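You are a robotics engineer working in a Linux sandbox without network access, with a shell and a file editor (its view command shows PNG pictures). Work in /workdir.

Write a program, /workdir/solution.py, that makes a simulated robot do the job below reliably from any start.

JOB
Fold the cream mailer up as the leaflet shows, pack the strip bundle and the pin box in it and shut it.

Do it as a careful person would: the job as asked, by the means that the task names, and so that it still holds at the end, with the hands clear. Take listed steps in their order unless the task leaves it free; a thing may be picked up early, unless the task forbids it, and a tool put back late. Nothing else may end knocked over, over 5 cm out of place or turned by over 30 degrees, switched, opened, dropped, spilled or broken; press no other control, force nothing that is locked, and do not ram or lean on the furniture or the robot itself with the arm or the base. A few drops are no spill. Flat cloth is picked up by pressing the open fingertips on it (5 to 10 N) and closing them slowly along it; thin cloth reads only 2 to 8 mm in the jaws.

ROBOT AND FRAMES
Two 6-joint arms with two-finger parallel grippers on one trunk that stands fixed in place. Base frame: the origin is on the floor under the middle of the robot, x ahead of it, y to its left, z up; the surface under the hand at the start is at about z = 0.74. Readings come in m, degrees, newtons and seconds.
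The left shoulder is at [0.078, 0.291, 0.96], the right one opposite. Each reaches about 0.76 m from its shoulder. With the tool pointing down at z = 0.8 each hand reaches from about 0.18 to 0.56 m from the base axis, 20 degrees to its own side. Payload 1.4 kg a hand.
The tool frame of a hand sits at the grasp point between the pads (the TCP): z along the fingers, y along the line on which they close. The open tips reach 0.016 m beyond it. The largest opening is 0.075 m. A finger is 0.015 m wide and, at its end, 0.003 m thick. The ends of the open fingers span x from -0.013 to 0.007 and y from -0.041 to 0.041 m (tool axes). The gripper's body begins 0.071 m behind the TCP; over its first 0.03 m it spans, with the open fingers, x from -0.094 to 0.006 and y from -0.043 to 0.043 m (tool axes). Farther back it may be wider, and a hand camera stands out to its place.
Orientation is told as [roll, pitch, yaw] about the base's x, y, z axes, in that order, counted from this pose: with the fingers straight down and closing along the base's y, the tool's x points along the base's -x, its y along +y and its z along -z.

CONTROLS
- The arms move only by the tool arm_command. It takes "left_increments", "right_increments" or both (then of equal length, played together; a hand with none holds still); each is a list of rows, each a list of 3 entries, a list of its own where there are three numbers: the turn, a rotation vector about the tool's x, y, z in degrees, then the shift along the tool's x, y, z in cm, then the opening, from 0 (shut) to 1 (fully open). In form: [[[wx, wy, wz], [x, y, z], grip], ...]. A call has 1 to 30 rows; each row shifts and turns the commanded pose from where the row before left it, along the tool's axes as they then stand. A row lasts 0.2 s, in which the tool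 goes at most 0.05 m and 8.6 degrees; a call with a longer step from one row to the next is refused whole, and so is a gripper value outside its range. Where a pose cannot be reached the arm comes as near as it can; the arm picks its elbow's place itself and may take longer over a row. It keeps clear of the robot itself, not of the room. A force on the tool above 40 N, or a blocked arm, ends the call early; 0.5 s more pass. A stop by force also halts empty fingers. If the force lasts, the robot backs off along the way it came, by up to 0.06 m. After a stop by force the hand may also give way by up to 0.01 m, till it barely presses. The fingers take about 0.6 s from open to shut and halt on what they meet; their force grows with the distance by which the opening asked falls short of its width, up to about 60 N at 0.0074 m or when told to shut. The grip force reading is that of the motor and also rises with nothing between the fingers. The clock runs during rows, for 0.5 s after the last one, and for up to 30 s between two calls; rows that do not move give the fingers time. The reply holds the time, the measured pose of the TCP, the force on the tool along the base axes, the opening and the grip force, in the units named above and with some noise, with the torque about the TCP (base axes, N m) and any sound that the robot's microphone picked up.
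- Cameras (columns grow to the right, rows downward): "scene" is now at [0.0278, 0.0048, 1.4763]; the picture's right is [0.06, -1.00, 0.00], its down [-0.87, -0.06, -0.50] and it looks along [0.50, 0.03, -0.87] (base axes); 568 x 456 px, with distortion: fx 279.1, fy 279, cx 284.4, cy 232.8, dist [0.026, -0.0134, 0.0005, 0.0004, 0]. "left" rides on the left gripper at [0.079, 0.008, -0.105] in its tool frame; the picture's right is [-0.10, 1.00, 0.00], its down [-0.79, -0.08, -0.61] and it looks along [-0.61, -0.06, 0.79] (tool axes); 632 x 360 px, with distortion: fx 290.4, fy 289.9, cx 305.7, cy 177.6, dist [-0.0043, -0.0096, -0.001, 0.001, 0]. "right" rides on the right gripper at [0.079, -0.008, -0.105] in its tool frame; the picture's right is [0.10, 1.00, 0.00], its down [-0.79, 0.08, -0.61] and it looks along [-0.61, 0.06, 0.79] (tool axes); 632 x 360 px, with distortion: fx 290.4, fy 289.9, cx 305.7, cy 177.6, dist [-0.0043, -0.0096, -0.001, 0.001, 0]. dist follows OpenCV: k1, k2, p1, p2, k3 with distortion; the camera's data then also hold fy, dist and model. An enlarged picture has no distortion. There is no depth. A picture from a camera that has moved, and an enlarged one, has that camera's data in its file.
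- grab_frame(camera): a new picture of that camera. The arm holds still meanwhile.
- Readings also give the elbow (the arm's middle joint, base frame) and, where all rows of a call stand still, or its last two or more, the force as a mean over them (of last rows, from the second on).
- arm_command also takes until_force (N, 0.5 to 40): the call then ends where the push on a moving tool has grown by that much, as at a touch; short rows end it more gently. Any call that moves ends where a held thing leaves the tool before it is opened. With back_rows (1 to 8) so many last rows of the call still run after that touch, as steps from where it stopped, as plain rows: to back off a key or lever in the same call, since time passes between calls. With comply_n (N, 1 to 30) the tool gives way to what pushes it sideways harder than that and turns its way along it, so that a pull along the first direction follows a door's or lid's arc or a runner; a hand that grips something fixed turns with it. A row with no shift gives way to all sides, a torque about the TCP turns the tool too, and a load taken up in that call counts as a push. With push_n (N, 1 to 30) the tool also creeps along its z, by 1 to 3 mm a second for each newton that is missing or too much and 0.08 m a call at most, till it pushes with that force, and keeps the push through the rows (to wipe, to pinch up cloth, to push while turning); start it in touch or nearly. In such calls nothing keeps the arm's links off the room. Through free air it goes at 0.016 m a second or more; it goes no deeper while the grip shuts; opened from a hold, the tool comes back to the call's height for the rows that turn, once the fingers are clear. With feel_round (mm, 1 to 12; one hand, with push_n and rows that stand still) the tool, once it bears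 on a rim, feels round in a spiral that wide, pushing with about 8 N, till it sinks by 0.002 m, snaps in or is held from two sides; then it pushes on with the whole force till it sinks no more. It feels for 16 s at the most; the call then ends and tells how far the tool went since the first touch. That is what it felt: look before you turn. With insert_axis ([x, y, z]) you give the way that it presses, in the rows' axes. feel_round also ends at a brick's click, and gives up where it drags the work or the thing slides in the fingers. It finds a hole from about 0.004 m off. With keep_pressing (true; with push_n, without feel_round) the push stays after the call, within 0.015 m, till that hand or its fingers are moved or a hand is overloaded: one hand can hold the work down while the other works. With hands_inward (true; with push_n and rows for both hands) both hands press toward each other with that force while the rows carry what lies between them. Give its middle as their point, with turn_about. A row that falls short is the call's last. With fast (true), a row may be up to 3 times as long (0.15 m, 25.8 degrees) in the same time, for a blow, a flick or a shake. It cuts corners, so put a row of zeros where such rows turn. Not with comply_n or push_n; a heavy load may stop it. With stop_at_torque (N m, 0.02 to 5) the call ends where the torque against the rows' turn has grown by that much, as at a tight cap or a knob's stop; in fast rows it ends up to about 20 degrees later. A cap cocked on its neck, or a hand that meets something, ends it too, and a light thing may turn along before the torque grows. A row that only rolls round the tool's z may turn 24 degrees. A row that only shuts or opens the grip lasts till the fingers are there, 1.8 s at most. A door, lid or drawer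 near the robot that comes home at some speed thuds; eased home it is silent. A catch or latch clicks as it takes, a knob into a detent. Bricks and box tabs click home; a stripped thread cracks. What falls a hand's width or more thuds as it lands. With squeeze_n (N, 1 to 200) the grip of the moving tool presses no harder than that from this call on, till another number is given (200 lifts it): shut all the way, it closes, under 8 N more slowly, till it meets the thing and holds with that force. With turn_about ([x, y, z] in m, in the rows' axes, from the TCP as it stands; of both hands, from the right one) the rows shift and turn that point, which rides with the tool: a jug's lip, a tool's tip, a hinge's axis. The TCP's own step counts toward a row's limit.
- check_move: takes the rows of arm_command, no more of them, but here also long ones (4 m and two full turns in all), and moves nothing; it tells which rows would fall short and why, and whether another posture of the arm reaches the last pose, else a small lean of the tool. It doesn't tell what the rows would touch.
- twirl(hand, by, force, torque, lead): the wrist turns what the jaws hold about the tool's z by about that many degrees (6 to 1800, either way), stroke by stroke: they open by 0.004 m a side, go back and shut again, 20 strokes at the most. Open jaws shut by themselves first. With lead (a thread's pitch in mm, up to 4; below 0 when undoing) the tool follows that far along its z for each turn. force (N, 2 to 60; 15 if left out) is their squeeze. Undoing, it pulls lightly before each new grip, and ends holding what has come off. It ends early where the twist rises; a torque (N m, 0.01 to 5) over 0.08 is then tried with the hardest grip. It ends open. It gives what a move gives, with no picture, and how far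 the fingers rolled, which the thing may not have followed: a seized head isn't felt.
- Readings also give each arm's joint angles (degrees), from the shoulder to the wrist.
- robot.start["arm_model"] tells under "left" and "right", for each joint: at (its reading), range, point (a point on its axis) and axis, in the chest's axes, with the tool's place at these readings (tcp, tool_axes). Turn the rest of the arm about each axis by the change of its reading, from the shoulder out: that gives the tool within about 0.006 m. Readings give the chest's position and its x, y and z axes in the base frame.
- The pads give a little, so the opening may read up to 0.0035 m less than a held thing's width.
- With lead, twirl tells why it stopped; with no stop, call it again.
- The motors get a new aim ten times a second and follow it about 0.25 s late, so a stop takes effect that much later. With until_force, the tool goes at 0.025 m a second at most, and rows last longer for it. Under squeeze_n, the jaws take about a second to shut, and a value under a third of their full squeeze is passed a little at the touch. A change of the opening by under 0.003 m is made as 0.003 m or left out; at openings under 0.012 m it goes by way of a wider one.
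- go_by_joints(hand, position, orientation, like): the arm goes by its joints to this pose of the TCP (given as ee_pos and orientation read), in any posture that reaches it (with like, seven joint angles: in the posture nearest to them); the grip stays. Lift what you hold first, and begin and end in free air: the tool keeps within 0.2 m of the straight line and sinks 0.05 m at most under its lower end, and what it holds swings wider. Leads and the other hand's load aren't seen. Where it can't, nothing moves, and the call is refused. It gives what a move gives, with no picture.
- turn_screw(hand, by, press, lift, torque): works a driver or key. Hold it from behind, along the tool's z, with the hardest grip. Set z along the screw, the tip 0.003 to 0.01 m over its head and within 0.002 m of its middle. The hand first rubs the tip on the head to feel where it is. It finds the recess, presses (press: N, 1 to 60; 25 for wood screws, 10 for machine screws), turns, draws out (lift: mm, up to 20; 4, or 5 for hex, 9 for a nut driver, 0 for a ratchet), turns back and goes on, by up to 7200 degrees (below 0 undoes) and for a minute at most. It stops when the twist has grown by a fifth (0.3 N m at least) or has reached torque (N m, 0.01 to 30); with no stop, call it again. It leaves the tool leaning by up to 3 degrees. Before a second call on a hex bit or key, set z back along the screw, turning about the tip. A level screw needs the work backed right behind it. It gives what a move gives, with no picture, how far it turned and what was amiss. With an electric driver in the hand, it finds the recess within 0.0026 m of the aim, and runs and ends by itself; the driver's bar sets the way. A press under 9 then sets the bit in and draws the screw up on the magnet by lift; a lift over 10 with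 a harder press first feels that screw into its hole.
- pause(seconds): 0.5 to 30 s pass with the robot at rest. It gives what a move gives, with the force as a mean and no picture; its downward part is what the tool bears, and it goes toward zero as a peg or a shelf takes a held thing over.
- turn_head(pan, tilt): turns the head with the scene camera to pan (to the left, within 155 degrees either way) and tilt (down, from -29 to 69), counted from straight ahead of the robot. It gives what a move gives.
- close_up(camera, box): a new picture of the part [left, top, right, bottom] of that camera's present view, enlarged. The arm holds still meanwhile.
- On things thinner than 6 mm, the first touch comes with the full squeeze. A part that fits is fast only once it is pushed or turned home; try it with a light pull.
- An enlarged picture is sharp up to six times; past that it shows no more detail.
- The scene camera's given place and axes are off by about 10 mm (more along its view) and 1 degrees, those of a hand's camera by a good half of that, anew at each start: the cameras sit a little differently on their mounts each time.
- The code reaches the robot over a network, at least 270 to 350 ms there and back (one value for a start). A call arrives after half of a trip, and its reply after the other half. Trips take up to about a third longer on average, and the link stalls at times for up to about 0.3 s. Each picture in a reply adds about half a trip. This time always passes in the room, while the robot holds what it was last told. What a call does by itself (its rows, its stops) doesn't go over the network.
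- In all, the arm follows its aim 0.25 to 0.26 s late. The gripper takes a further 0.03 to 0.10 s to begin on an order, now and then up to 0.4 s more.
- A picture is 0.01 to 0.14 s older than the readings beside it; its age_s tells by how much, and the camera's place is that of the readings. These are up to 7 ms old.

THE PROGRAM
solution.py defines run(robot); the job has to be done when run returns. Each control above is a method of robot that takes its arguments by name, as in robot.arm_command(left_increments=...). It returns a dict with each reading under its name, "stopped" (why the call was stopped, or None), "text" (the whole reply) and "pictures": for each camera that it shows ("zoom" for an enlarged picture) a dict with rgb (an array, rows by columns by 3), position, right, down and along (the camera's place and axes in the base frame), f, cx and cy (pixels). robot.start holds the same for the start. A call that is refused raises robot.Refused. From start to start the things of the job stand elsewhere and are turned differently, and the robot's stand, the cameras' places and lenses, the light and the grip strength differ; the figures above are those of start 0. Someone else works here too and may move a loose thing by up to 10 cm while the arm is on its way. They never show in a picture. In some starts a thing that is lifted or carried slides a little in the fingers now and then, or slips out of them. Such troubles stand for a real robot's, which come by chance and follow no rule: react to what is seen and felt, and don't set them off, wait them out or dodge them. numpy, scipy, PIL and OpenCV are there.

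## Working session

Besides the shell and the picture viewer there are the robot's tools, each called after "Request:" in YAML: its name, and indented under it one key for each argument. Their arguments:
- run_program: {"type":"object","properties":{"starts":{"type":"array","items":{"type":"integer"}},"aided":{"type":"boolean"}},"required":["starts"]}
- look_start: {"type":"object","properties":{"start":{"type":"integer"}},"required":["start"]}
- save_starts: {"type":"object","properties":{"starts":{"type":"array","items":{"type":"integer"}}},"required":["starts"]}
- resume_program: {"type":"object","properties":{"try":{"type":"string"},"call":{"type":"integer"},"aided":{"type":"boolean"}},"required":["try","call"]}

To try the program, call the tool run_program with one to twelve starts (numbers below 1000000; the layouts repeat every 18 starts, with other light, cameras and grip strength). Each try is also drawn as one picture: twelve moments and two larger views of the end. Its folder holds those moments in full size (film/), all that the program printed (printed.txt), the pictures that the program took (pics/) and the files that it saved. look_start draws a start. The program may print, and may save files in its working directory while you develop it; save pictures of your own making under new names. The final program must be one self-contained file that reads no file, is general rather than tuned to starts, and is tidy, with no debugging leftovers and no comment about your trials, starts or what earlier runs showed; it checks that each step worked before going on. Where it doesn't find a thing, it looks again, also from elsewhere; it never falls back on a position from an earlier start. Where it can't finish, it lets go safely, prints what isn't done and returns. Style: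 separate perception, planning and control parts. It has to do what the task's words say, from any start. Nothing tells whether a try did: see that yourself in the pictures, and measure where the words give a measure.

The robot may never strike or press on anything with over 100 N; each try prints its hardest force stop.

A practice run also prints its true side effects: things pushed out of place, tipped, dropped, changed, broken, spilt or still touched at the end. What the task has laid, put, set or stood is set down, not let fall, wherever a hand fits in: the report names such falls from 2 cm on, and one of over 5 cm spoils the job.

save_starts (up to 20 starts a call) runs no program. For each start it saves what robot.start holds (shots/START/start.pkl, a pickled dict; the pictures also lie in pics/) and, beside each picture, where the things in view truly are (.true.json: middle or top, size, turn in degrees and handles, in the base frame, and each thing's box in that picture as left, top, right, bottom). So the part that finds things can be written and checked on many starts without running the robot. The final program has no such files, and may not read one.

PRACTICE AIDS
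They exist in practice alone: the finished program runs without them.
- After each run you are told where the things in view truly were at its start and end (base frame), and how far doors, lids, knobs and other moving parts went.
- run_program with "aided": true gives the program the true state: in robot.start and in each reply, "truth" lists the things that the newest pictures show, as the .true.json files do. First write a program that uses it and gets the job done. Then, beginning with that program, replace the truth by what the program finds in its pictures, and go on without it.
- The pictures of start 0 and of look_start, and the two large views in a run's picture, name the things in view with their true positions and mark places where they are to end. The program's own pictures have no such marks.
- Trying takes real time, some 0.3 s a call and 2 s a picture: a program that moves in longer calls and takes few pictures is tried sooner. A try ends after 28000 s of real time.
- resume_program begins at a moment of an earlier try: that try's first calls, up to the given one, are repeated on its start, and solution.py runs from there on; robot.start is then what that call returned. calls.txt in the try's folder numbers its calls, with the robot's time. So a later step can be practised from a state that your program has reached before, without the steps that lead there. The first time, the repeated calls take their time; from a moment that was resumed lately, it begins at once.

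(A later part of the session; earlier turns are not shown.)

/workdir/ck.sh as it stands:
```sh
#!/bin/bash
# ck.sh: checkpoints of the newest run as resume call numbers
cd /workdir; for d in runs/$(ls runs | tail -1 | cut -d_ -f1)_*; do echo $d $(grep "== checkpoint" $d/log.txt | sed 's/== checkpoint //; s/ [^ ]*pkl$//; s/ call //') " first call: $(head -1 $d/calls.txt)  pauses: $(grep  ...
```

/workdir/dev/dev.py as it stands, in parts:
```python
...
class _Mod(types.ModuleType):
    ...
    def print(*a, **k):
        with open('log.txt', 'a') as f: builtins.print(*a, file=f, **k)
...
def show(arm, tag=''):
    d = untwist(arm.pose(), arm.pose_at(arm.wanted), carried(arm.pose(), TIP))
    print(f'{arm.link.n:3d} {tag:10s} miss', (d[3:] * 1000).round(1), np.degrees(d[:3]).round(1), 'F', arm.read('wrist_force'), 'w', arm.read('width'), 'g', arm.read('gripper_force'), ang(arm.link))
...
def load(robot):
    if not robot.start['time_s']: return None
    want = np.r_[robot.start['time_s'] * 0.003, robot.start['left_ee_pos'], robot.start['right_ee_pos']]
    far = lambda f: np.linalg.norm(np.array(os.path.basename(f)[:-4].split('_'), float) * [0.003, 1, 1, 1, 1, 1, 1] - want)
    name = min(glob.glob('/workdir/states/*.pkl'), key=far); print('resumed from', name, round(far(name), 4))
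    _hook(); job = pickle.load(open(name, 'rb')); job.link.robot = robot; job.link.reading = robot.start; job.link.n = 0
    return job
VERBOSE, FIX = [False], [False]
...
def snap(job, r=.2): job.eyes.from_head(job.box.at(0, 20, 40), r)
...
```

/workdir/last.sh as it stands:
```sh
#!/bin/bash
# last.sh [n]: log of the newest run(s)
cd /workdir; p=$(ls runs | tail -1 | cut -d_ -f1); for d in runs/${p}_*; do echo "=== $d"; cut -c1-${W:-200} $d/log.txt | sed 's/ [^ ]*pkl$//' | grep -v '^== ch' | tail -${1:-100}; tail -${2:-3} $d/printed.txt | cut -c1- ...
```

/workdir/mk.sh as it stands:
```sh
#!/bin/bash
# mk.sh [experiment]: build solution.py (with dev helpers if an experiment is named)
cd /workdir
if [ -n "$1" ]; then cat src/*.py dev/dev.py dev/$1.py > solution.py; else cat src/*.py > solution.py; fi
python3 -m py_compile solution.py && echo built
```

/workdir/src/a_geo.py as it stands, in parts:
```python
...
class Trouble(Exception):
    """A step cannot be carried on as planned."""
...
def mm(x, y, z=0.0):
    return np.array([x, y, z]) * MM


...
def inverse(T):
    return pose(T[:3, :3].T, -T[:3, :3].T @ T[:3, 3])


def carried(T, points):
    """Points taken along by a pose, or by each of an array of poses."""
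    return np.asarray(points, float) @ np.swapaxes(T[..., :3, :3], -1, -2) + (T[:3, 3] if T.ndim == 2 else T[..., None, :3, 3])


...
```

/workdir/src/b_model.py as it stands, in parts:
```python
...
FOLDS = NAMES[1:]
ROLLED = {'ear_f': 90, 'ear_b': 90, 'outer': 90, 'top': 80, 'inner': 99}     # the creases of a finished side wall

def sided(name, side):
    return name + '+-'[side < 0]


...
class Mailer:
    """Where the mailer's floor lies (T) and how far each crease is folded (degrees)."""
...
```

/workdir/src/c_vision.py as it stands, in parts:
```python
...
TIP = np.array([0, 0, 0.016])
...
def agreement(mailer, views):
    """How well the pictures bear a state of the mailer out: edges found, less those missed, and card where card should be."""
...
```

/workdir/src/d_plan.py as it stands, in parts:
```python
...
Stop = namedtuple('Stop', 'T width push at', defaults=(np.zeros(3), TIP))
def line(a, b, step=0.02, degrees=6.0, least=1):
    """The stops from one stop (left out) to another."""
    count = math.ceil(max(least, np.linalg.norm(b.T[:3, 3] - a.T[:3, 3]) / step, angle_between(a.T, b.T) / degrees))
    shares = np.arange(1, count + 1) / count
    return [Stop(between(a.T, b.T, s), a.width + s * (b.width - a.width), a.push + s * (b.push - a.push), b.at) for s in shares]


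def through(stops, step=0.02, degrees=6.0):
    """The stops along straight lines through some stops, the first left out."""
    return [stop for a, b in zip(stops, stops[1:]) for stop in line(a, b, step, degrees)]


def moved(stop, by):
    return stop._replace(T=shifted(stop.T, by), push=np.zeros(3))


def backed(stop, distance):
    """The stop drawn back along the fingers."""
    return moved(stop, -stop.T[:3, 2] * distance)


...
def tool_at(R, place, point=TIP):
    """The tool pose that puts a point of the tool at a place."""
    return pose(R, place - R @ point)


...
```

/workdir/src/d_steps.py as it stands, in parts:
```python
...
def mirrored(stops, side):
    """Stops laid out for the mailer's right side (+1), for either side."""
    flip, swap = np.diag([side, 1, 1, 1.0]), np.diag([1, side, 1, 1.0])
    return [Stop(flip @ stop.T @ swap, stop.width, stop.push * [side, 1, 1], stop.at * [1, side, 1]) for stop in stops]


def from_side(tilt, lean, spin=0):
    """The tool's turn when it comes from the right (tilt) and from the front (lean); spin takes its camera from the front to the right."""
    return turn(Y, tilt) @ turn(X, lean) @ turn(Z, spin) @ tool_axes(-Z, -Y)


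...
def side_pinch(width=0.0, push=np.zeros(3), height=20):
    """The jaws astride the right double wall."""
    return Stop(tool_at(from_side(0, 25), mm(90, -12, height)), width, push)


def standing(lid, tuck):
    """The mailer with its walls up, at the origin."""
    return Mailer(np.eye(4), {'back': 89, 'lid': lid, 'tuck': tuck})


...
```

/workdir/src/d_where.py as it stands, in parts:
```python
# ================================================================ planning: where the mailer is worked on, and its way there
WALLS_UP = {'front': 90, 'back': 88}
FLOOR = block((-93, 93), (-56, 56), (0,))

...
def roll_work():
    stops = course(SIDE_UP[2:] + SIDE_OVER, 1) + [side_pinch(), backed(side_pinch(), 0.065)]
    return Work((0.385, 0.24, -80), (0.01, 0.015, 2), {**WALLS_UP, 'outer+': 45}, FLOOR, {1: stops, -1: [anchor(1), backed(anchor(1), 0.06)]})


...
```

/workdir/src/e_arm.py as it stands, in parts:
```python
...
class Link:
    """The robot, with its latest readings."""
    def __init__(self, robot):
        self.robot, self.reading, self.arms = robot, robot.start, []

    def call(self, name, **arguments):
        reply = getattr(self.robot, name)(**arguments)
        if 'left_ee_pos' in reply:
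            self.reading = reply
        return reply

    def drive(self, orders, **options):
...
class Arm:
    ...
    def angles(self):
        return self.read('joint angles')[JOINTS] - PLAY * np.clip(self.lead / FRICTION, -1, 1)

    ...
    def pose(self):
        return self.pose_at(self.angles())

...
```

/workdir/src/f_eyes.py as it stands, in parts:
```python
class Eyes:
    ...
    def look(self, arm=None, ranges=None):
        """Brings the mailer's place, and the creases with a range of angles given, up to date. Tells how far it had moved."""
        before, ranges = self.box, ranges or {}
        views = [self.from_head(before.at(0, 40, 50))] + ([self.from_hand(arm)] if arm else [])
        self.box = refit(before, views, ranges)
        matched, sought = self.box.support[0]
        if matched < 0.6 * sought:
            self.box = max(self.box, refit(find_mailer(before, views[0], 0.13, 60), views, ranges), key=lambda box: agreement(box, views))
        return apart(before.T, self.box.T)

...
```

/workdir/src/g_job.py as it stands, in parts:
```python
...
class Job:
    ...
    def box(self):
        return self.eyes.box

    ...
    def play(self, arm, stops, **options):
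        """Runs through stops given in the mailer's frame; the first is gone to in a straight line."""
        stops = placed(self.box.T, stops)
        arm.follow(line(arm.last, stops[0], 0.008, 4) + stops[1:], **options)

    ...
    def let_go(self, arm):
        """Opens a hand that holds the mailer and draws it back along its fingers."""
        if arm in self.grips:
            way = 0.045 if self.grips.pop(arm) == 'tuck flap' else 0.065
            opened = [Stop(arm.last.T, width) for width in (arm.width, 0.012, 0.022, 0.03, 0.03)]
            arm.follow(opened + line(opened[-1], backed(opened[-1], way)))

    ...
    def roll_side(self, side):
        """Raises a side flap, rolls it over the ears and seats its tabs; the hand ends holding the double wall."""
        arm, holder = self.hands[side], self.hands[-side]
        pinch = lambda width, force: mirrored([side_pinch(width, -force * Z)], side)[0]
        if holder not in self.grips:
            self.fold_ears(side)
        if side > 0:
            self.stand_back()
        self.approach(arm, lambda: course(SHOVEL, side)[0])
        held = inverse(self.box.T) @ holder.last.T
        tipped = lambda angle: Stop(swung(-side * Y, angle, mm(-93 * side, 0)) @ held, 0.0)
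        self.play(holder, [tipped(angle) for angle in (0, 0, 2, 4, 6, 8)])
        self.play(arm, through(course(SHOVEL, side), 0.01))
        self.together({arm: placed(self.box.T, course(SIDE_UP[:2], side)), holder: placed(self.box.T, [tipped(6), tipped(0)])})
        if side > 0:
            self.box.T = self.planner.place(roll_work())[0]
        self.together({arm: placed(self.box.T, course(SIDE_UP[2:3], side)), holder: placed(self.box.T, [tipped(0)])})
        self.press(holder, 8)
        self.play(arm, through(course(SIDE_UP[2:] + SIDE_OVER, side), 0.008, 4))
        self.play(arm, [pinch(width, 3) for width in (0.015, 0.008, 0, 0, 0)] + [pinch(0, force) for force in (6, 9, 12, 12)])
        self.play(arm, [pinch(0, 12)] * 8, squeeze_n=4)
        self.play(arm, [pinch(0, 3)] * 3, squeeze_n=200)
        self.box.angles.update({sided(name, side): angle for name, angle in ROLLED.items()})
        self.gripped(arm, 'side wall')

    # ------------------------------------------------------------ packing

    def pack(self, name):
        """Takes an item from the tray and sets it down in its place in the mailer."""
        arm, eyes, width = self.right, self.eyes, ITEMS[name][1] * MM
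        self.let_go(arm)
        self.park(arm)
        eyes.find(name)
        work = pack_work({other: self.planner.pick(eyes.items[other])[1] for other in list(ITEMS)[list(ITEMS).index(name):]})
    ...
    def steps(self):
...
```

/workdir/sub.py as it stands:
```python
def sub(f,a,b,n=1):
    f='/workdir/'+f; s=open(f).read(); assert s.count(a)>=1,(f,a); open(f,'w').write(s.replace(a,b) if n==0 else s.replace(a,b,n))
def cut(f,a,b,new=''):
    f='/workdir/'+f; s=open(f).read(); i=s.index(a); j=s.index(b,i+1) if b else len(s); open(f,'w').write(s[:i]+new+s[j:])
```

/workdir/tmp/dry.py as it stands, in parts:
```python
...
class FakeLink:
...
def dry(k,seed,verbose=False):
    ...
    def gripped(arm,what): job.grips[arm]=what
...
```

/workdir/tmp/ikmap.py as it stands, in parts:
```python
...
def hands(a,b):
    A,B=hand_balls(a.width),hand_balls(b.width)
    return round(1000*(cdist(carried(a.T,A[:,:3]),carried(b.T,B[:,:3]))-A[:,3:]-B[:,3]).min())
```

```bash
cd /workdir && cat > dev/x1.py <<'EOF'
def run(robot):
    job = load(robot); VERBOSE[0] = True; arm = job.right; side = 1
    pinch = lambda width, force, h=20, dx=0: mirrored([moved(side_pinch(width, height=h), mm(dx, 0))._replace(push=-force * Z)], side)[0]
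    job.play(arm, [pinch(w, 0) for w in (0.008, 0.012, 0.016, 0.016)])
    job.play(arm, through([pinch(0.016, 0), pinch(0.016, 0, 68)], 0.012))
    job.play(arm, [pinch(0.002, 0, 68, -2)] * 3 + [pinch(0.002, 0, 63, -2)])
    for f in (4, 8, 12, 18): job.play(arm, [pinch(0.002, f, 63, -2)] * 3)
    job.play(arm, [pinch(0.002, 0, 68, -2)] * 2 + [pinch(0.02, 0, 68)] * 2)
    job.play(arm, through([pinch(0.02, 0, 68), pinch(0.02, 0, 30)], 0.012) + [pinch(0, 0, 30)] * 4)
    job.let_go(job.left); show(arm); snap(job)
EOF
./mk.sh x1
```

```text
built
```

Request:
resume_program:
  try: "065_start2"
  call: 170
  aided: true

```text
start 2: the program ran to its end; ended at 413 s after 11 calls; force stops 0; side effects: kit box right side is still touched; kit box right inner is still touched; picture: runs/067_start2/film.png
truly, at the start (base frame, m): cream mailer middle [0.408, 0.201, 0.741], turned 61.0 degrees; strip bundle middle [0.37, -0.144, 0.756], turned 113.0 degrees; cream mailer inside top [0.404, 0.203, 0.743], turned 61.0 degrees; pin box middle [0.453, -0.108, 0.756], turned 106.0 degrees; cream mailer back wall middle [0.333, 0.244, 0.741], turned to -0.0 degrees (shut 90.0, open 0.0); cream mailer left back ear middle [0.278, 0.143, 0.741], turned to 0.0 degrees (shut 90.0, open 0.0); cream mailer left outer wall middle [0.347, 0.094, 0.741], turned to -0.0 degrees (shut 90.0, open 0.0); cream mailer left wall top middle [0.331, 0.066, 0.741], turned to 0.0 degrees (shut 90.0, open 0.0); cream mailer front wall middle [0.482, 0.159, 0.741], turned to 0.0 degrees (shut 90.0, open 0.0); cream mailer lid middle [0.259, 0.285, 0.741], turned to -0.0 degrees (shut 90.0, open 0.0); cream mailer left front ear middle [0.425, 0.06, 0.741], turned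 to -0.0 degrees (shut 90.0, open 0.0); cream mailer left lid wing middle [0.208, 0.195, 0.741], turned to 0.0 degrees (shut 90.0, open 0.0); cream mailer left inner wall middle [0.315, 0.037, 0.741], turned to 0.0 degrees (shut 90.0, open 0.0); cream mailer right back ear middle [0.39, 0.343, 0.741], turned to 0.0 degrees (shut 90.0, open 0.0); cream mailer right outer wall middle [0.468, 0.308, 0.741], turned to -0.0 degrees (shut 90.0, open 0.0); cream mailer right lid wing middle [0.31, 0.376, 0.741], turned to 0.0 degrees (shut 90.0, open 0.0)
truly, at the end (base frame, m): cream mailer middle [0.403, 0.255, 0.741], turned -79.0 degrees; strip bundle middle [0.37, -0.144, 0.756], turned 113.0 degrees; cream mailer inside top [0.407, 0.256, 0.743], turned -79.0 degrees; cream mailer right front ear middle [0.389, 0.161, 0.771], turned to 89.5 degrees (shut 90.0, open 0.0); cream mailer right inner wall middle [0.42, 0.17, 0.772], turned to 95.4 degrees (shut 90.0, open 0.0); cream mailer right outer wall middle [0.422, 0.164, 0.771], turned to 89.8 degrees (shut 90.0, open 0.0); cream mailer right wall top middle [0.421, 0.167, 0.801], turned to 85.1 degrees (shut 90.0, open 0.0); cream mailer right back ear middle [0.453, 0.173, 0.771], turned to 89.5 degrees (shut 90.0, open 0.0); cream mailer left front ear middle [0.324, 0.357, 0.77], turned to 0.3 degrees (shut 90.0, open 0.0); cream mailer front wall middle [0.347, 0.244, 0.771], turned to 88.0 degrees (shut 90.0, open 0.0); cream mailer right lid wing middle [0.479, 0.165, 0.856], turned to 1.4 degrees (shut 90.0, open 0.0); cream mailer left outer wall middle [0.379, 0.376, 0.742], turned to 0.6 degrees (shut 90.0, open 0.0); cream mailer back wall middle [0.46, 0.267, 0.771], turned to 88.0 degrees (shut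 90.0, open 0.0); cream mailer left lid wing middle [0.439, 0.368, 0.856], turned to -0.0 degrees (shut 90.0, open 0.0); cream mailer left wall top middle [0.372, 0.408, 0.742], turned to 1.2 degrees (shut 90.0, open 0.0); cream mailer lid middle [0.459, 0.267, 0.855], turned to 3.4 degrees (shut 90.0, open 0.0)
truly, parts that move: cream mailer back wall turns from 90 (shut) to 0 (open) degrees: -0 at the start, -0 to 88 on the way, 88 at the end; cream mailer left back ear turns from 90 (shut) to 0 (open) degrees: 0 at the start, -7.5 to 0 on the way, -7.4 at the end; cream mailer left outer wall turns from 90 (shut) to 0 (open) degrees: -0 at the start, -0 to 0.6 on the way, 0.6 at the end; cream mailer left wall top turns from 90 (shut) to 0 (open) degrees: 0 at the start, 0 to 1.2 on the way, 1.2 at the end; cream mailer front wall turns from 90 (shut) to 0 (open) degrees: 0 at the start, 0 to 88 on the way, 88 at the end; cream mailer lid turns from 90 (shut) to 0 (open) degrees: -0 at the start, -0 to 3.4 on the way, 3.4 at the end; cream mailer left front ear turns from 90 (shut) to 0 (open) degrees: -0 at the start, -0 to 0.3 on the way, 0.3 at the end; cream mailer left lid wing turns from 90 (shut) to 0 (open) degrees: 0 at the start, 0 to 0 on the way, -0 at the end
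```

```bash
cd /workdir && W=230 ./last.sh 100
```

```text
=== runs/067_start2
resumed from /workdir/states/393.6_0.3364_0.3048_0.7801_0.3898_0.1681_0.7838.pkl 0.0003
  1 r run      miss [1.3 1.9 4. ] [ 0.5 -0.3  0.5] F [ 0.9  1.9 -0.8] w 0.0158 g 0.0 front=88 back=84 ear_f+=90 ear_b+=90 outer+=90 top+=77 inner+=102 wing+=1 ear_b-=-7 top-=1 | [0.404, 0.256, 0.742] -78.0 t0
  2 r run      miss [-0.4  1.3  0.7] [0.3 0.1 0.5] F [ 6.3  8.5 -0.9] w 0.0158 g 0.1 front=88 back=83 lid=3 ear_f+=90 ear_b+=90 outer+=90 top+=76 inner+=103 wing+=1 ear_b-=-7 top-=1 | [0.403, 0.255, 0.742] -79.0 t0
  3 r run      miss [ 2.  -0.1  0.3] [-0.4 -0.5  0.1] F [6.3 9.4 3.2] w 0.0015 g 0.1 front=88 back=83 lid=3 ear_f+=90 ear_b+=90 outer+=90 top+=77 inner+=102 wing+=1 ear_b-=-7 top-=1 | [0.403, 0.255, 0.742] -79.0 t0
  4 r run      miss [ 1.2  0.4 -1. ] [-0.2 -0.5  0.1] F [2.9 3.4 6.1] w 0.0015 g 0.1 front=88 back=83 lid=3 ear_f+=90 ear_b+=90 outer+=90 top+=79 inner+=100 wing+=1 ear_b-=-7 top-=1 | [0.403, 0.255, 0.741] -79.0 t0
   # 5 heard: click, click
  5 r run      miss [ 0.3  0.3 -3.1] [-0.4 -0.2  0.2] F [2.2 3.3 9.9] w 0.0015 g 0.0 front=88 back=88 lid=3 ear_f+=90 ear_b+=90 outer+=90 top+=81 inner+=99 wing+=1 ear_b-=-7 top-=1 | [0.403, 0.255, 0.741] -79.0 t0
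  6 r run      miss [ 0.1  0.5 -3.9] [-0.2 -0.3  0.2] F [ 2.3  3.6 12.5] w 0.0015 g 0.0 front=88 back=88 lid=3 ear_f+=90 ear_b+=90 outer+=90 top+=81 inner+=99 wing+=1 ear_b-=-7 top-=1 | [0.403, 0.255, 0.741] -79.0 t0
  7 r run      miss [-0.7 -1.4 -7. ] [-0.6  0.2  0.2] F [ 2.   2.2 18.1] w 0.0015 g 0.2 front=88 back=88 lid=3 ear_f+=90 ear_b+=90 outer+=90 top+=85 inner+=94 wing+=1 ear_b-=-7 top-=1 | [0.403, 0.255, 0.741] -79.0 t0
  8 r run      miss [ 1.4  0.2 -2.2] [-0.5 -0.4  0.1] F [2.2 4.8 0.3] w 0.0205 g 0.1 front=88 back=88 lid=3 ear_f+=90 ear_b+=90 outer+=90 top+=85 inner+=94 wing+=1 ear_b-=-7 top-=1 | [0.403, 0.255, 0.741] -79.0 t0
  9 r run      miss [-0.1  2.1 -2.6] [0.1 0.  0.3] F [3.5 6.6 3.4] w 0.0088 g 59.3 front=88 back=88 lid=3 ear_f+=90 ear_b+=90 outer+=90 top+=85 inner+=95 wing+=1 ear_b-=-7 top-=1 | [0.403, 0.255, 0.741] -79.0 t0
 10            miss [ 0.1  2.5 -2.5] [ 0.2 -0.1  0.3] F [3.2 5.1 2.9] w 0.0088 g 58.8 front=88 back=88 lid=3 ear_f+=90 ear_b+=90 outer+=90 top+=85 inner+=95 wing+=1 top-=1 | [0.403, 0.255, 0.741] -79.0 t0
```

```bash
cd /workdir && cat > tmp/e.py <<'EOF'
from sub import *
sub('src/d_steps.py','''def standing(lid, tuck):
    """The mailer with its walls up, at the origin."""
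    return Mailer(np.eye(4), {'back': 89, 'lid': lid, 'tuck': tuck})''','''def side_press(y, inset, height, force):
    """The nearly shut fingertips on the right double wall's top, over its inner half."""
    return Stop(tool_at(from_side(0, 25), mm(90 - inset, y, height)), 0.002, -force * Z)


def standing(lid, tuck):
    """The mailer with its walls up, at the origin."""
    return Mailer(np.eye(4), {**LOCKED, 'lid': lid, 'tuck': tuck})''')
sub('src/b_model.py',"ROLLED = {'ear_f': 90, 'ear_b': 90, 'outer': 90, 'top': 80, 'inner': 99}     # the creases of a finished side wall",
"ROLLED = {'ear_f': 90, 'ear_b': 90, 'outer': 90, 'top': 84, 'inner': 96}     # the creases of a finished side wall\nLOCKED = {'front': 88, 'back': 88}                                           # the walls that it holds by their ears")
sub('src/d_where.py',"WALLS_UP = {'front': 90, 'back': 88}\n","")
sub('src/d_where.py',"WALLS_UP","LOCKED",0)
sub('src/d_where.py',"[side_pinch(), backed(side_pinch(), 0.065)]","[side_pinch(), backed(side_pinch(), 0.065), side_press(5, 2, 68, 0)]")
sub('src/e_arm.py',"self.robot, self.reading, self.arms = robot, robot.start, []","self.robot, self.reading, self.arms, self.clicks = robot, robot.start, [], 0")
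sub('src/e_arm.py',"""            self.reading = reply
""","""            self.reading = reply
        self.clicks += ''.join(re.findall(r'heard:.*', reply['text'])).count('click')
""")
cut('src/g_job.py',"        self.play(arm, [pinch(width, 3) for width in (0.015","    # ------------------------------------------------------------ packing",'''        self.seat_side(side)

    def seat_side(self, side):
        """Pinches a rolled wall together, presses on its top till both tabs click home, and takes hold of it."""
        arm, clicks = self.hands[side], self.link.clicks
        play = lambda stops, **options: self.play(arm, mirrored(stops, side), **options)
        pinch = lambda width, force, height=20: side_pinch(width, -force * Z, height)
        play([pinch(width, 3) for width in (0.015, 0.008, 0, 0, 0)] + [pinch(0, force) for force in (6, 9, 12, 12)])
        self.gripped(arm, 'side wall')
        play([pinch(0, 12)] * 6, squeeze_n=4)
        stops = [pinch(width, 0) for width in (0.008, 0.012, 0.016, 0.016)] + line(pinch(0.016, 0), pinch(0.016, 0, 68), 0.012)
        for y, inset in ((-8, 2), (5, 4), (-25, 0)):
            over = side_press(y, inset, 68, 0)
            play(stops + [over] * 3 + [side_press(y, inset, 63, force) for force in (0, 4, 8, 12, 16, 16, 16, 8)] + [over], squeeze_n=200)
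            stops = []
            if self.link.clicks >= clicks + 2:
                break
        play([pinch(0.025, 0, 70)] * 3 + line(pinch(0.025, 0, 70), pinch(0.025, 0), 0.012) + [pinch(0, 0)] * 4)
        self.gripped(arm, 'side wall')
        self.box.angles.update({sided(name, side): angle for name, angle in ROLLED.items()}, **LOCKED)

''')
sub('src/f_eyes.py',"key=lambda box: agreement(box, views))","key=lambda box: box.support[0][0] - 0.4 * box.support[0][1])")
sub('dev/dev.py',"job.link.n = 0\n","job.link.n = 0; job.link.__dict__.setdefault('clicks', 0)\n")
sub('tmp/dry.py',"s.n=0;","s.n=0; s.clicks=0;")
sub('tmp/dry.py',"        s.n+=1\n        for arm","        s.n+=1; s.clicks+=2\n        for arm")
EOF
python3 tmp/e.py; python3 tmp/dry.py '[2]' '[0]'; cat > dev/s1.py <<'EOF'
def run(robot):
    steps(robot, 99, verbose=(12,15), fix=False)
EOF
./mk.sh s1
```

```text
2 0 ok calls 148 t 631 | gap -23 approach/go/stand 6s
built
```

Request:
resume_program:
  try: "064_start2"
  call: 155
  aided: true

```text
start 2: the program ran to its end; ended at 408 s after 18 calls; force stops 0; side effects: kit box front is still touched; kit box right inner is still touched; picture: runs/068_start2/film.png
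truly, at the start (base frame, m): cream mailer middle [0.408, 0.201, 0.741], turned 61.0 degrees; strip bundle middle [0.37, -0.144, 0.756], turned 113.0 degrees; cream mailer inside top [0.404, 0.203, 0.743], turned 61.0 degrees; pin box middle [0.453, -0.108, 0.756], turned 106.0 degrees; cream mailer back wall middle [0.333, 0.244, 0.741], turned to -0.0 degrees (shut 90.0, open 0.0); cream mailer left back ear middle [0.278, 0.143, 0.741], turned to 0.0 degrees (shut 90.0, open 0.0); cream mailer left outer wall middle [0.347, 0.094, 0.741], turned to -0.0 degrees (shut 90.0, open 0.0); cream mailer left wall top middle [0.331, 0.066, 0.741], turned to 0.0 degrees (shut 90.0, open 0.0); cream mailer front wall middle [0.482, 0.159, 0.741], turned to 0.0 degrees (shut 90.0, open 0.0); cream mailer lid middle [0.259, 0.285, 0.741], turned to -0.0 degrees (shut 90.0, open 0.0); cream mailer left front ear middle [0.425, 0.06, 0.741], turned to -0.0 degrees (shut 90.0, open 0.0); cream mailer left lid wing middle [0.208, 0.195, 0.741], turned to 0.0 degrees (shut 90.0, open 0.0); cream mailer left inner wall middle [0.315, 0.037, 0.741], turned to 0.0 degrees (shut 90.0, open 0.0); cream mailer right back ear middle [0.39, 0.343, 0.741], turned to 0.0 degrees (shut 90.0, open 0.0); cream mailer right outer wall middle [0.468, 0.308, 0.741], turned to -0.0 degrees (shut 90.0, open 0.0); cream mailer right lid wing middle [0.31, 0.376, 0.741], turned to 0.0 degrees (shut 90.0, open 0.0)
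truly, at the end (base frame, m): cream mailer middle [0.4, 0.237, 0.741], turned -80.0 degrees; strip bundle middle [0.37, -0.144, 0.756], turned 113.0 degrees; cream mailer inside top [0.404, 0.238, 0.743], turned -80.0 degrees; cream mailer right inner wall middle [0.415, 0.156, 0.799], turned to 65.5 degrees (shut 90.0, open 0.0); cream mailer right wall top middle [0.42, 0.126, 0.799], turned to 51.8 degrees (shut 90.0, open 0.0); cream mailer right front ear middle [0.384, 0.143, 0.771], turned to 89.4 degrees (shut 90.0, open 0.0); cream mailer left front ear middle [0.323, 0.34, 0.77], turned to 0.2 degrees (shut 90.0, open 0.0); cream mailer right outer wall middle [0.419, 0.134, 0.769], turned to 68.2 degrees (shut 90.0, open 0.0); cream mailer front wall middle [0.343, 0.227, 0.771], turned to 87.4 degrees (shut 90.0, open 0.0); cream mailer right back ear middle [0.45, 0.17, 0.77], turned to 125.8 degrees (shut 90.0, open 0.0); cream mailer right lid wing middle [0.472, 0.145, 0.856], turned to 1.4 degrees (shut 90.0, open 0.0); cream mailer left outer wall middle [0.378, 0.358, 0.742], turned to 0.7 degrees (shut 90.0, open 0.0); cream mailer left wall top middle [0.372, 0.391, 0.742], turned to 1.2 degrees (shut 90.0, open 0.0); cream mailer lid middle [0.454, 0.247, 0.855], turned to 3.3 degrees (shut 90.0, open 0.0); cream mailer back wall middle [0.456, 0.247, 0.771], turned to 88.9 degrees (shut 90.0, open 0.0); cream mailer left back ear middle [0.439, 0.361, 0.77], turned to -7.4 degrees (shut 90.0, open 0.0)
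truly, parts that move: cream mailer back wall turns from 90 (shut) to 0 (open) degrees: -0 at the start, -0 to 88.9 on the way, 88.9 at the end; cream mailer left back ear turns from 90 (shut) to 0 (open) degrees: 0 at the start, -7.5 to 0 on the way, -7.4 at the end; cream mailer left outer wall turns from 90 (shut) to 0 (open) degrees: -0 at the start, -0 to 2.7 on the way, 0.7 at the end; cream mailer left wall top turns from 90 (shut) to 0 (open) degrees: 0 at the start, 0 to 4.5 on the way, 1.2 at the end; cream mailer front wall turns from 90 (shut) to 0 (open) degrees: 0 at the start, 0 to 89.9 on the way, 87.4 at the end; cream mailer lid turns from 90 (shut) to 0 (open) degrees: -0 at the start, -0 to 3.3 on the way, 3.3 at the end; cream mailer left front ear turns from 90 (shut) to 0 (open) degrees: -0 at the start, -0 to 0.3 on the way, 0.2 at the end; cream mailer left lid wing turns from 90 (shut) to 0 (open) degrees: 0 at the start, 0 to 0 on the way, -0 at the end
```

```bash
cd /workdir && W=230 ./last.sh 100; ./ck.sh
```

```text
=== runs/068_start2
resumed from /workdir/states/356.2_0.3315_0.3204_0.7785_0.3786_0.1085_0.8109.pkl 0.0003
--- 7 roll the right wall  t=356
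  5  look r 258/366 164/295 moved 3 err [ 0.8 -1.2  0. ]  | 
     place [0.38, 0.223, -79.914] 2 strain 0
TROUBLE the right hand does not hold the side wall ['steps:1909', 'roll_side:1672', 'seat_side:1690', 'gripped:1474']
     front=87 back=89 lid=3 ear_f+=89 ear_b+=126 outer+=68 top+=52 inner+=66 wing+=1 top-=1 | [0.4, 0.237, 0.741] -80.0 t0 [0.002, 0.0]
runs/068_start2  first call: 1 3.1 s arm_command  pauses: 64 71 79 87 92 106 114 126 130 143 151 155 
```

```bash
cd /workdir && cat > dev/s1.py <<'EOF'
def run(robot):
    steps(robot, 7, verbose=(7,), fix=False)
EOF
python3 - <<'EOF'
from sub import *
sub('src/g_job.py',"""        for y, inset in ((-8, 2), (5, 4), (-25, 0)):
""","""        play(stops[:4]); play(stops[4:]); stops = []; play([side_press(-8, 2, 68, 0)] * 3)
        for y, inset in ((-8, 2), (5, 4), (-25, 0)):
""")
EOF
./mk.sh s1
```

```text
built
```

Request:
resume_program:
  try: "064_start2"
  call: 155
  aided: true

```text
start 2: the program ran to its end; ended at 411 s after 21 calls; force stops 0; side effects: kit box front is still touched; kit box right inner is still touched; picture: runs/069_start2/film.png
truly, at the start (base frame, m): cream mailer middle [0.408, 0.201, 0.741], turned 61.0 degrees; strip bundle middle [0.37, -0.144, 0.756], turned 113.0 degrees; cream mailer inside top [0.404, 0.203, 0.743], turned 61.0 degrees; pin box middle [0.453, -0.108, 0.756], turned 106.0 degrees; cream mailer back wall middle [0.333, 0.244, 0.741], turned to -0.0 degrees (shut 90.0, open 0.0); cream mailer left back ear middle [0.278, 0.143, 0.741], turned to 0.0 degrees (shut 90.0, open 0.0); cream mailer left outer wall middle [0.347, 0.094, 0.741], turned to -0.0 degrees (shut 90.0, open 0.0); cream mailer left wall top middle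 [0.331, 0.066, 0.741], turned to 0.0 degrees (shut 90.0, open 0.0); cream mailer front wall middle [0.482, 0.159, 0.741], turned to 0.0 degrees (shut 90.0, open 0.0); cream mailer lid middle [0.259, 0.285, 0.741], turned to -0.0 degrees (shut 90.0, open 0.0); cream mailer left front ear middle [0.425, 0.06, 0.741], turned to -0.0 degrees (shut 90.0, open 0.0); cream mailer left lid wing middle [0.208, 0.195, 0.741], turned to 0.0 degrees (shut 90.0, open 0.0); cream mailer left inner wall middle [0.315, 0.037, 0.741], turned to 0.0 degrees (shut 90.0, open 0.0); cream mailer right back ear middle [0.39, 0.343, 0.741], turned to 0.0 degrees (shut 90.0, open 0.0); cream mailer right outer wall middle [0.468, 0.308, 0.741], turned to -0.0 degrees (shut 90.0, open 0.0); cream mailer right lid wing middle [0.31, 0.376, 0.741], turned to 0.0 degrees (shut 90.0, open 0.0)
truly, at the end (base frame, m): cream mailer middle [0.4, 0.238, 0.741], turned -78.0 degrees; strip bundle middle [0.37, -0.144, 0.756], turned 113.0 degrees; cream mailer inside top [0.403, 0.239, 0.743], turned -78.0 degrees; cream mailer right inner wall middle [0.419, 0.144, 0.799], turned to 77.3 degrees (shut 90.0, open 0.0); cream mailer right front ear middle [0.381, 0.153, 0.771], turned to 114.1 degrees (shut 90.0, open 0.0); cream mailer left front ear middle [0.32, 0.339, 0.77], turned to 0.2 degrees (shut 90.0, open 0.0); cream mailer right wall top middle [0.425, 0.115, 0.794], turned to 42.6 degrees (shut 90.0, open 0.0); cream mailer front wall middle [0.343, 0.227, 0.771], turned to 87.7 degrees (shut 90.0, open 0.0); cream mailer right outer wall middle [0.421, 0.131, 0.766], turned to 56.5 degrees (shut 90.0, open 0.0); cream mailer right back ear middle [0.451, 0.169, 0.771], turned to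 117.9 degrees (shut 90.0, open 0.0); cream mailer right lid wing middle [0.48, 0.149, 0.856], turned to 1.4 degrees (shut 90.0, open 0.0); cream mailer left outer wall middle [0.375, 0.359, 0.742], turned to 0.7 degrees (shut 90.0, open 0.0); cream mailer lid middle [0.46, 0.25, 0.855], turned to 3.4 degrees (shut 90.0, open 0.0); cream mailer left wall top middle [0.368, 0.391, 0.742], turned to 1.2 degrees (shut 90.0, open 0.0); cream mailer back wall middle [0.457, 0.25, 0.771], turned to 85.8 degrees (shut 90.0, open 0.0); cream mailer left back ear middle [0.437, 0.363, 0.769], turned to -7.4 degrees (shut 90.0, open 0.0)
truly, parts that move: cream mailer back wall turns from 90 (shut) to 0 (open) degrees: -0 at the start, -0 to 85.8 on the way, 85.8 at the end; cream mailer left back ear turns from 90 (shut) to 0 (open) degrees: 0 at the start, -7.5 to 0 on the way, -7.4 at the end; cream mailer left outer wall turns from 90 (shut) to 0 (open) degrees: -0 at the start, -0 to 2.7 on the way, 0.7 at the end; cream mailer left wall top turns from 90 (shut) to 0 (open) degrees: 0 at the start, 0 to 3.9 on the way, 1.2 at the end; cream mailer front wall turns from 90 (shut) to 0 (open) degrees: 0 at the start, 0 to 89.9 on the way, 87.7 at the end; cream mailer lid turns from 90 (shut) to 0 (open) degrees: -0 at the start, -0 to 3.4 on the way, 3.4 at the end; cream mailer left front ear turns from 90 (shut) to 0 (open) degrees: -0 at the start, -0 to 0.3 on the way, 0.2 at the end; cream mailer left lid wing turns from 90 (shut) to 0 (open) degrees: 0 at the start, 0 to 0 on the way, -0 at the end
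```

```bash
cd /workdir && W=230 ./last.sh 100; ./ck.sh
```

```text
=== runs/069_start2
resumed from /workdir/states/356.2_0.3315_0.3204_0.7785_0.3786_0.1085_0.8109.pkl 0.0003
--- 7 roll the right wall  t=356
  2 r stand_ba miss [-1.4 -1.1 -6. ] [-0.4  0.9  0.1] F [ 5.8  3.4 -3.6] w 0.0 g 45.9 front=90 back=86 ear_b+=92 wing+=2 ear_b-=-8 | [0.396, 0.267, 0.741] -80.0 t0
  5  look r 264/372 163/296 moved 3 err [ 0.8 -1.3  0.7]  | 
  6 l roll_sid miss [ 1.9 -0.9  2.1] [ 0.8 -0.5 -0.6] F [-1.1 -3.3  5.5] w 0.002 g 59.1 front=89 back=85 ear_f+=95 ear_b-=-8 outer-=3 top-=4 | [0.397, 0.27, 0.756] -80.0 t7
  7 r roll_sid miss [ 0.1  0.5 -1.3] [-0.1 -0.3 -0. ] F [-2.  -2.8  2.4] w 0.004 g 0.0 front=89 back=85 ear_f+=95 ear_b-=-8 outer-=3 top-=4 | [0.397, 0.27, 0.757] -80.0 t7
     place [0.38, 0.223, -79.914] 2 strain 0
 11 r roll_sid miss [-3.5  4.1  0.8] [0.8 0.7 0.2] F [-6.1 -8.7  3.4] w 0.021 g 13.8 front=88 back=85 ear_f+=90 ear_b+=90 outer+=89 top+=92 inner+=70 wing+=2 ear_b-=-8 outer-=1 top-=1 | [0.401, 0.24, 0.742] -78.0 t0
 12 r <lambda> miss [-4.   2.7 -0.1] [0.4 0.5 1. ] F [-0.9  0.8 11.2] w 0.0085 g 58.6 front=88 back=85 ear_f+=90 ear_b+=90 outer+=90 top+=70 inner+=110 wing+=1 ear_b-=-8 top-=1 | [0.401, 0.241, 0.742] -78.0 t0
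 13 r <lambda> miss [-4.4  2.7 -0.6] [0.4 0.5 1.1] F [0.3 1.9 9.2] w 0.0092 g 7.8 front=88 back=85 ear_f+=90 ear_b+=90 outer+=90 top+=74 inner+=106 wing+=1 ear_b-=-8 top-=1 | [0.401, 0.241, 0.742] -78.0 t0
 14 r <lambda> miss [-0.3  3.8  3.8] [ 0.8 -0.4  0.7] F [-0.6  2.7  0.1] w 0.0165 g 0.4 front=88 back=85 ear_f+=90 ear_b+=90 outer+=90 top+=69 inner+=105 wing+=1 ear_b-=-8 top-=1 | [0.401, 0.24, 0.742] -78.0 t0
 15 r <lambda> miss [-3.1 -0.3 -4.7] [-0.4  0.7  0.7] F [ 2.5  4.8 -0.2] w 0.0158 g 0.0 front=88 back=84 ear_f+=89 ear_b+=89 outer+=84 top+=52 inner+=68 wing+=1 ear_b-=-8 top-=1 | [0.4, 0.238, 0.742] -79.0 t0
 16 r <lambda> miss [0.4 1.4 5.5] [ 0.3 -0.4  0.4] F [-1.5 -1.7  1.1] w 0.003 g 0.0 front=88 back=84 lid=3 ear_f+=89 ear_b+=89 outer+=51 top+=47 inner+=62 wing+=1 top-=1 | [0.4, 0.238, 0.741] -79.0 t0
 17 r <lambda> miss [-0.9 -0.7  0.1] [-0.2  0.3  0.4] F [2.8 5.1 0.2] w 0.003 g 0.1 front=88 back=84 lid=3 ear_f+=89 ear_b+=92 outer+=50 top+=50 inner+=65 wing+=1 top-=1 | [0.4, 0.238, 0.741] -79.0 t0
 18 r <lambda> miss [-2.4  1.5 -1.4] [0.2 0.7 0.5] F [ -7.9 -10.2  -0.2] w 0.003 g 0.0 front=88 back=85 lid=3 ear_f+=89 ear_b+=93 outer+=51 top+=50 inner+=66 wing+=1 top-=1 | [0.4, 0.238, 0.741] -79.0 t0
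 19 r <lambda> miss [ 0.2  1.  -3.4] [ 0.1 -0.5 -0.4] F [-0.8 -1.8 -2.3] w 0.003 g 0.0 front=88 back=85 ear_f+=89 ear_b+=93 outer+=50 top+=52 inner+=68 wing+=1 ear_b-=-7 top-=1 | [0.399, 0.238, 0.741] -79.0 t0
 20 r <lambda> miss [ 6.2 16.1 40.3] [ 4.2 -2.3  0.8] F [ 0.1  3.8 11.7] w 0.0 g 45.5 front=88 back=86 lid=3 ear_f+=114 ear_b+=118 outer+=56 top+=43 inner+=77 wing+=1 top-=1 | [0.4, 0.238, 0.741] -78.0 t0
TROUBLE the right hand does not hold the side wall ['steps:1910', 'roll_side:1672', 'seat_side:1691', 'gripped:1474']
     front=88 back=86 lid=3 ear_f+=114 ear_b+=118 outer+=56 top+=43 inner+=77 wing+=1 top-=1 | [0.4, 0.238, 0.741] -78.0 t0 [0.002, 0.0]
runs/069_start2  first call: 1 3.1 s arm_command  pauses: 64 71 79 87 92 106 114 126 130 143 151 155 
```

```bash
cd /workdir && cat > tmp/e.py <<'EOF'
from sub import *
cut('src/g_job.py',"        play([pinch(0, 12)] * 6, squeeze_n=4)","    # ------------------------------------------------------------ packing",'''        off = carried(inverse(self.box.T) @ arm.pose(), TIP)[0] - 0.09 * side
        self.box.T = self.box.T @ pose(np.eye(3), off * X)
        play([pinch(0, force) for force in (12, 12, 12, 15, 18, 18, 18, 18)], squeeze_n=4)
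        play([pinch(width, force) for width, force in ((0.008, 16), (0.012, 14), (0.016, 12), (0.026, 6), (0.026, 0))])
        stops = line(pinch(0.026, 0), pinch(0.026, 0, 68), 0.012)
        for y, inset in ((-8, 2), (5, 4), (-25, 0)):
            over = side_press(y, inset, 68, 0)
            play(stops + [over] * 3, squeeze_n=200)
            play([side_press(y, inset, 63, force) for force in (0, 4, 8, 12, 16, 16, 16, 8)] + [over], squeeze_n=200)
            stops = []
            if self.link.clicks >= clicks + 2:
                break
        play([pinch(0.025, 0, 70)] * 3 + line(pinch(0.025, 0, 70), pinch(0.025, 0), 0.012) + [pinch(0, 0)] * 4)
        self.gripped(arm, 'side wall')
        self.box.angles.update({sided(name, side): angle for name, angle in ROLLED.items()}, **LOCKED)

''')
EOF
python3 tmp/e.py; cat > dev/s1.py <<'EOF'
def run(robot):
    steps(robot, 99, verbose=(7,9,12,15), fix=False)
EOF
./mk.sh s1
```

```text
built
```

Request:
resume_program:
  try: "064_start2"
  call: 155
  aided: true

```text
start 2: the program ran to its end; ended at 411 s after 22 calls; force stops 0; side effects: kit box front is still touched; kit box right inner is still touched; picture: runs/070_start2/film.png
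truly, at the start (base frame, m): cream mailer middle [0.408, 0.201, 0.741], turned 61.0 degrees; strip bundle middle [0.37, -0.144, 0.756], turned 113.0 degrees; cream mailer inside top [0.404, 0.203, 0.743], turned 61.0 degrees; pin box middle [0.453, -0.108, 0.756], turned 106.0 degrees; cream mailer back wall middle [0.333, 0.244, 0.741], turned to -0.0 degrees (shut 90.0, open 0.0); cream mailer left back ear middle [0.278, 0.143, 0.741], turned to 0.0 degrees (shut 90.0, open 0.0); cream mailer left outer wall middle [0.347, 0.094, 0.741], turned to -0.0 degrees (shut 90.0, open 0.0); cream mailer left wall top middle [0.331, 0.066, 0.741], turned to 0.0 degrees (shut 90.0, open 0.0); cream mailer front wall middle [0.482, 0.159, 0.741], turned to 0.0 degrees (shut 90.0, open 0.0); cream mailer lid middle [0.259, 0.285, 0.741], turned to -0.0 degrees (shut 90.0, open 0.0); cream mailer left front ear middle [0.425, 0.06, 0.741], turned to -0.0 degrees (shut 90.0, open 0.0); cream mailer left lid wing middle [0.208, 0.195, 0.741], turned to 0.0 degrees (shut 90.0, open 0.0); cream mailer left inner wall middle [0.315, 0.037, 0.741], turned to 0.0 degrees (shut 90.0, open 0.0); cream mailer right back ear middle [0.39, 0.343, 0.741], turned to 0.0 degrees (shut 90.0, open 0.0); cream mailer right outer wall middle [0.468, 0.308, 0.741], turned to -0.0 degrees (shut 90.0, open 0.0); cream mailer right lid wing middle [0.31, 0.376, 0.741], turned to 0.0 degrees (shut 90.0, open 0.0)
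truly, at the end (base frame, m): cream mailer middle [0.396, 0.237, 0.741], turned -80.0 degrees; strip bundle middle [0.37, -0.144, 0.756], turned 113.0 degrees; cream mailer inside top [0.4, 0.237, 0.743], turned -80.0 degrees; cream mailer right inner wall middle [0.409, 0.159, 0.799], turned to 65.6 degrees (shut 90.0, open 0.0); cream mailer right wall top middle [0.414, 0.129, 0.8], turned to 51.5 degrees (shut 90.0, open 0.0); cream mailer right front ear middle [0.379, 0.142, 0.77], turned to 89.6 degrees (shut 90.0, open 0.0); cream mailer left front ear middle [0.32, 0.34, 0.77], turned to 0.2 degrees (shut 90.0, open 0.0); cream mailer right outer wall middle [0.413, 0.136, 0.77], turned to 71.8 degrees (shut 90.0, open 0.0); cream mailer front wall middle [0.339, 0.227, 0.771], turned to 88.2 degrees (shut 90.0, open 0.0); cream mailer right back ear middle [0.445, 0.172, 0.769], turned to 133.9 degrees (shut 90.0, open 0.0); cream mailer right lid wing middle [0.461, 0.143, 0.856], turned to 1.4 degrees (shut 90.0, open 0.0); cream mailer left outer wall middle [0.375, 0.358, 0.742], turned to 0.8 degrees (shut 90.0, open 0.0); cream mailer lid middle [0.444, 0.245, 0.855], turned to 3.2 degrees (shut 90.0, open 0.0); cream mailer left wall top middle [0.369, 0.39, 0.742], turned to 1.1 degrees (shut 90.0, open 0.0); cream mailer back wall middle [0.45, 0.246, 0.771], turned to 92.3 degrees (shut 90.0, open 0.0); cream mailer left back ear middle [0.434, 0.36, 0.77], turned to -7.4 degrees (shut 90.0, open 0.0)
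truly, parts that move: cream mailer back wall turns from 90 (shut) to 0 (open) degrees: -0 at the start, -0 to 92.3 on the way, 92.3 at the end; cream mailer left back ear turns from 90 (shut) to 0 (open) degrees: 0 at the start, -7.5 to 0 on the way, -7.4 at the end; cream mailer left outer wall turns from 90 (shut) to 0 (open) degrees: -0 at the start, -0 to 2.7 on the way, 0.8 at the end; cream mailer left wall top turns from 90 (shut) to 0 (open) degrees: 0 at the start, 0 to 4.5 on the way, 1.1 at the end; cream mailer front wall turns from 90 (shut) to 0 (open) degrees: 0 at the start, 0 to 89.9 on the way, 88.2 at the end; cream mailer lid turns from 90 (shut) to 0 (open) degrees: -0 at the start, -0 to 3.2 on the way, 3.2 at the end; cream mailer left front ear turns from 90 (shut) to 0 (open) degrees: -0 at the start, -0 to 0.2 on the way, 0.2 at the end; cream mailer left lid wing turns from 90 (shut) to 0 (open) degrees: 0 at the start, 0 to 0 on the way, -0 at the end
```

```bash
cd /workdir && W=200 ./last.sh 100; ./ck.sh
```

```text
=== runs/070_start2
resumed from /workdir/states/356.2_0.3315_0.3204_0.7785_0.3786_0.1085_0.8109.pkl 0.0003
--- 7 roll the right wall  t=356
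  2 r stand_ba miss [-1.4 -1.1 -6. ] [-0.4  0.9  0.1] F [ 5.8  3.4 -3.6] w 0.0 g 45.9 front=90 back=86 ear_b+=92 wing+=2 ear_b-=-8 | [0.396, 0.267, 0.741] -80.0 t0
  5  look r 260/366 168/295 moved 4 err [ 0.8 -1.5 -0.6]  | 
  6 l roll_sid miss [ 1.1 -2.5  3.3] [-0.1  0.  -0.4] F [-4.  -5.   6.1] w 0.002 g 59.1 front=90 back=85 ear_f+=95 ear_b-=-8 outer-=3 top-=4 | [0.397, 0.269, 0.758] -80.0 t7
  7 r roll_sid miss [ 0.1  0.8 -0.6] [ 0.  -0.4 -0. ] F [-3.5 -2.2  3.7] w 0.004 g 0.1 front=90 back=85 ear_f+=95 ear_b-=-8 outer-=3 top-=4 | [0.397, 0.269, 0.758] -80.0 t7
     place [0.38, 0.223, -79.914] 2 strain 0
 11 r roll_sid miss [-2.4  5.3  2.3] [ 1.2  0.8 -0. ] F [-0.9 -2.2  4. ] w 0.021 g 12.5 front=88 back=85 ear_f+=89 ear_b+=90 outer+=89 top+=93 inner+=69 wing+=2 ear_b-=-8 outer-=1 top-=1 | [0.4, 0.241
 12 r <lambda> miss [-3.4  3.  -0.1] [0.6 0.6 0.5] F [ 2.1  5.8 12.3] w 0.0085 g 36.0 front=87 back=85 ear_f+=90 ear_b+=90 outer+=90 top+=69 inner+=111 wing+=1 ear_b-=-7 outer-=1 top-=1 | [0.401, 0.24
 13 r <lambda> miss [-5.4 -1.7 -3.5] [-1.   0.9  0.5] F [-2.3 -4.5 18.6] w 0.0085 g 35.7 front=87 back=85 ear_f+=90 ear_b+=90 outer+=90 top+=70 inner+=110 wing+=1 ear_b-=-7 outer-=1 top-=1 | [0.401, 0
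 14 r <lambda> miss [ -4.9 -10.7 -15.1] [-2.4  1.1 -0.7] F [-1.1 -2.4  0. ] w 0.0255 g 0.1 front=88 back=84 ear_f+=90 ear_b+=90 outer+=90 top+=77 inner+=103 wing+=1 ear_b-=-7 top-=1 | [0.398, 0.238, 0
 15 r <lambda> miss [ -5.   -5.7 -11.3] [-1.5  0.7 -0.3] F [-5.9 -7.4  0.4] w 0.0083 g 44.9 front=88 back=84 ear_f+=90 ear_b+=90 outer+=90 top+=74 inner+=106 wing+=1 ear_b-=-7 top-=1 | [0.398, 0.236, 
 16 r <lambda> miss [ -5.4  -5.8 -10.1] [-1.7  0.9 -0.2] F [ -8.1 -10.9  -3.9] w 0.0083 g 45.3 front=88 back=84 ear_f+=90 ear_b+=90 outer+=90 top+=73 inner+=107 wing+=1 ear_b-=-7 top-=1 | [0.398, 0.23
 17 r <lambda> miss [-14.2  -8.5 -10.2] [-2.3  2.5  0.5] F [-7.2 -8.1 -0.4] w 0.0083 g 44.1 front=88 back=84 ear_f+=90 ear_b+=90 outer+=90 top+=71 inner+=109 wing+=1 ear_b-=-7 top-=1 | [0.4, 0.238, 0.
 18 r <lambda> miss [-13.2  -6.4 -10.7] [-1.8  2.6  0.6] F [5.  9.4 0.4] w 0.008 g 44.0 front=88 back=84 ear_f+=90 ear_b+=90 outer+=90 top+=70 inner+=110 wing+=1 ear_b-=-7 top-=1 | [0.4, 0.239, 0.742]
 19 r <lambda> miss [ 7.9  0.5 -8.9] [ 0.6 -0.9 -1. ] F [ 5.4  6.1 -2. ] w 0.0077 g 41.7 front=89 back=84 ear_f+=90 ear_b+=90 outer+=90 top+=60 inner+=119 wing+=1 ear_b-=-7 top-=1 | [0.398, 0.237, 0.7
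 20 r <lambda> miss [ 5.9 -2.2 -7.7] [ 0.  -0.8 -1. ] F [ -5.9 -11.9  -6.3] w 0.0077 g 42.3 front=89 back=84 ear_f+=90 ear_b+=90 outer+=90 top+=60 inner+=119 wing+=1 ear_b-=-7 outer-=1 top-=1 | [0.396
 21 r <lambda> miss [-1.9  9.6 36.5] [ 2.1 -1.2  0.8] F [-1.6  1.4 13.6] w 0.0 g 45.6 front=88 back=92 lid=3 ear_f+=90 ear_b+=134 outer+=72 top+=52 inner+=66 wing+=1 outer-=1 top-=1 | [0.396, 0.237, 0
TROUBLE the right hand does not hold the side wall ['steps:1913', 'roll_side:1672', 'seat_side:1694', 'gripped:1474']
     front=88 back=92 lid=3 ear_f+=90 ear_b+=134 outer+=72 top+=52 inner+=66 wing+=1 outer-=1 top-=1 | [0.396, 0.237, 0.741] -80.0 t0 [0.002, 0.0]
runs/070_start2  first call: 1 3.1 s arm_command  pauses: 64 71 79 87 92 106 114 126 130 143 151 155 
```

```bash
cd /workdir && tail -12 runs/070_start2/calls.txt; cat > dev/x1.py <<'EOF'
def run(robot):
    job = load(robot); VERBOSE[0] = True; L = job.link; c = Link.call
    def call(self, name, **k):
        r = c(self, name, **k)
        if self.n in (13, 14):
            print(np.array([row[0] + row[1] + [row[2]] for row in k['right_increments']])); print('\n'.join(l for l in r['text'].split('\n') if not l.startswith('left'))[:900])
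        if self.n == 15: raise Trouble('enough')
        return r
    Link.call = call
    try: job.roll_side(1)
    except Trouble: pass
EOF
./mk.sh x1
```

```text
166 385.3 s arm_command
167 387.9 s arm_command
168 390.4 s arm_command
169 392.2 s arm_command
170 394.6 s arm_command
171 397.4 s arm_command
172 399.0 s arm_command
173 402.0 s arm_command
174 404.1 s arm_command
175 406.9 s arm_command
176 410.5 s arm_command
177 410.8 s close_up
built
```

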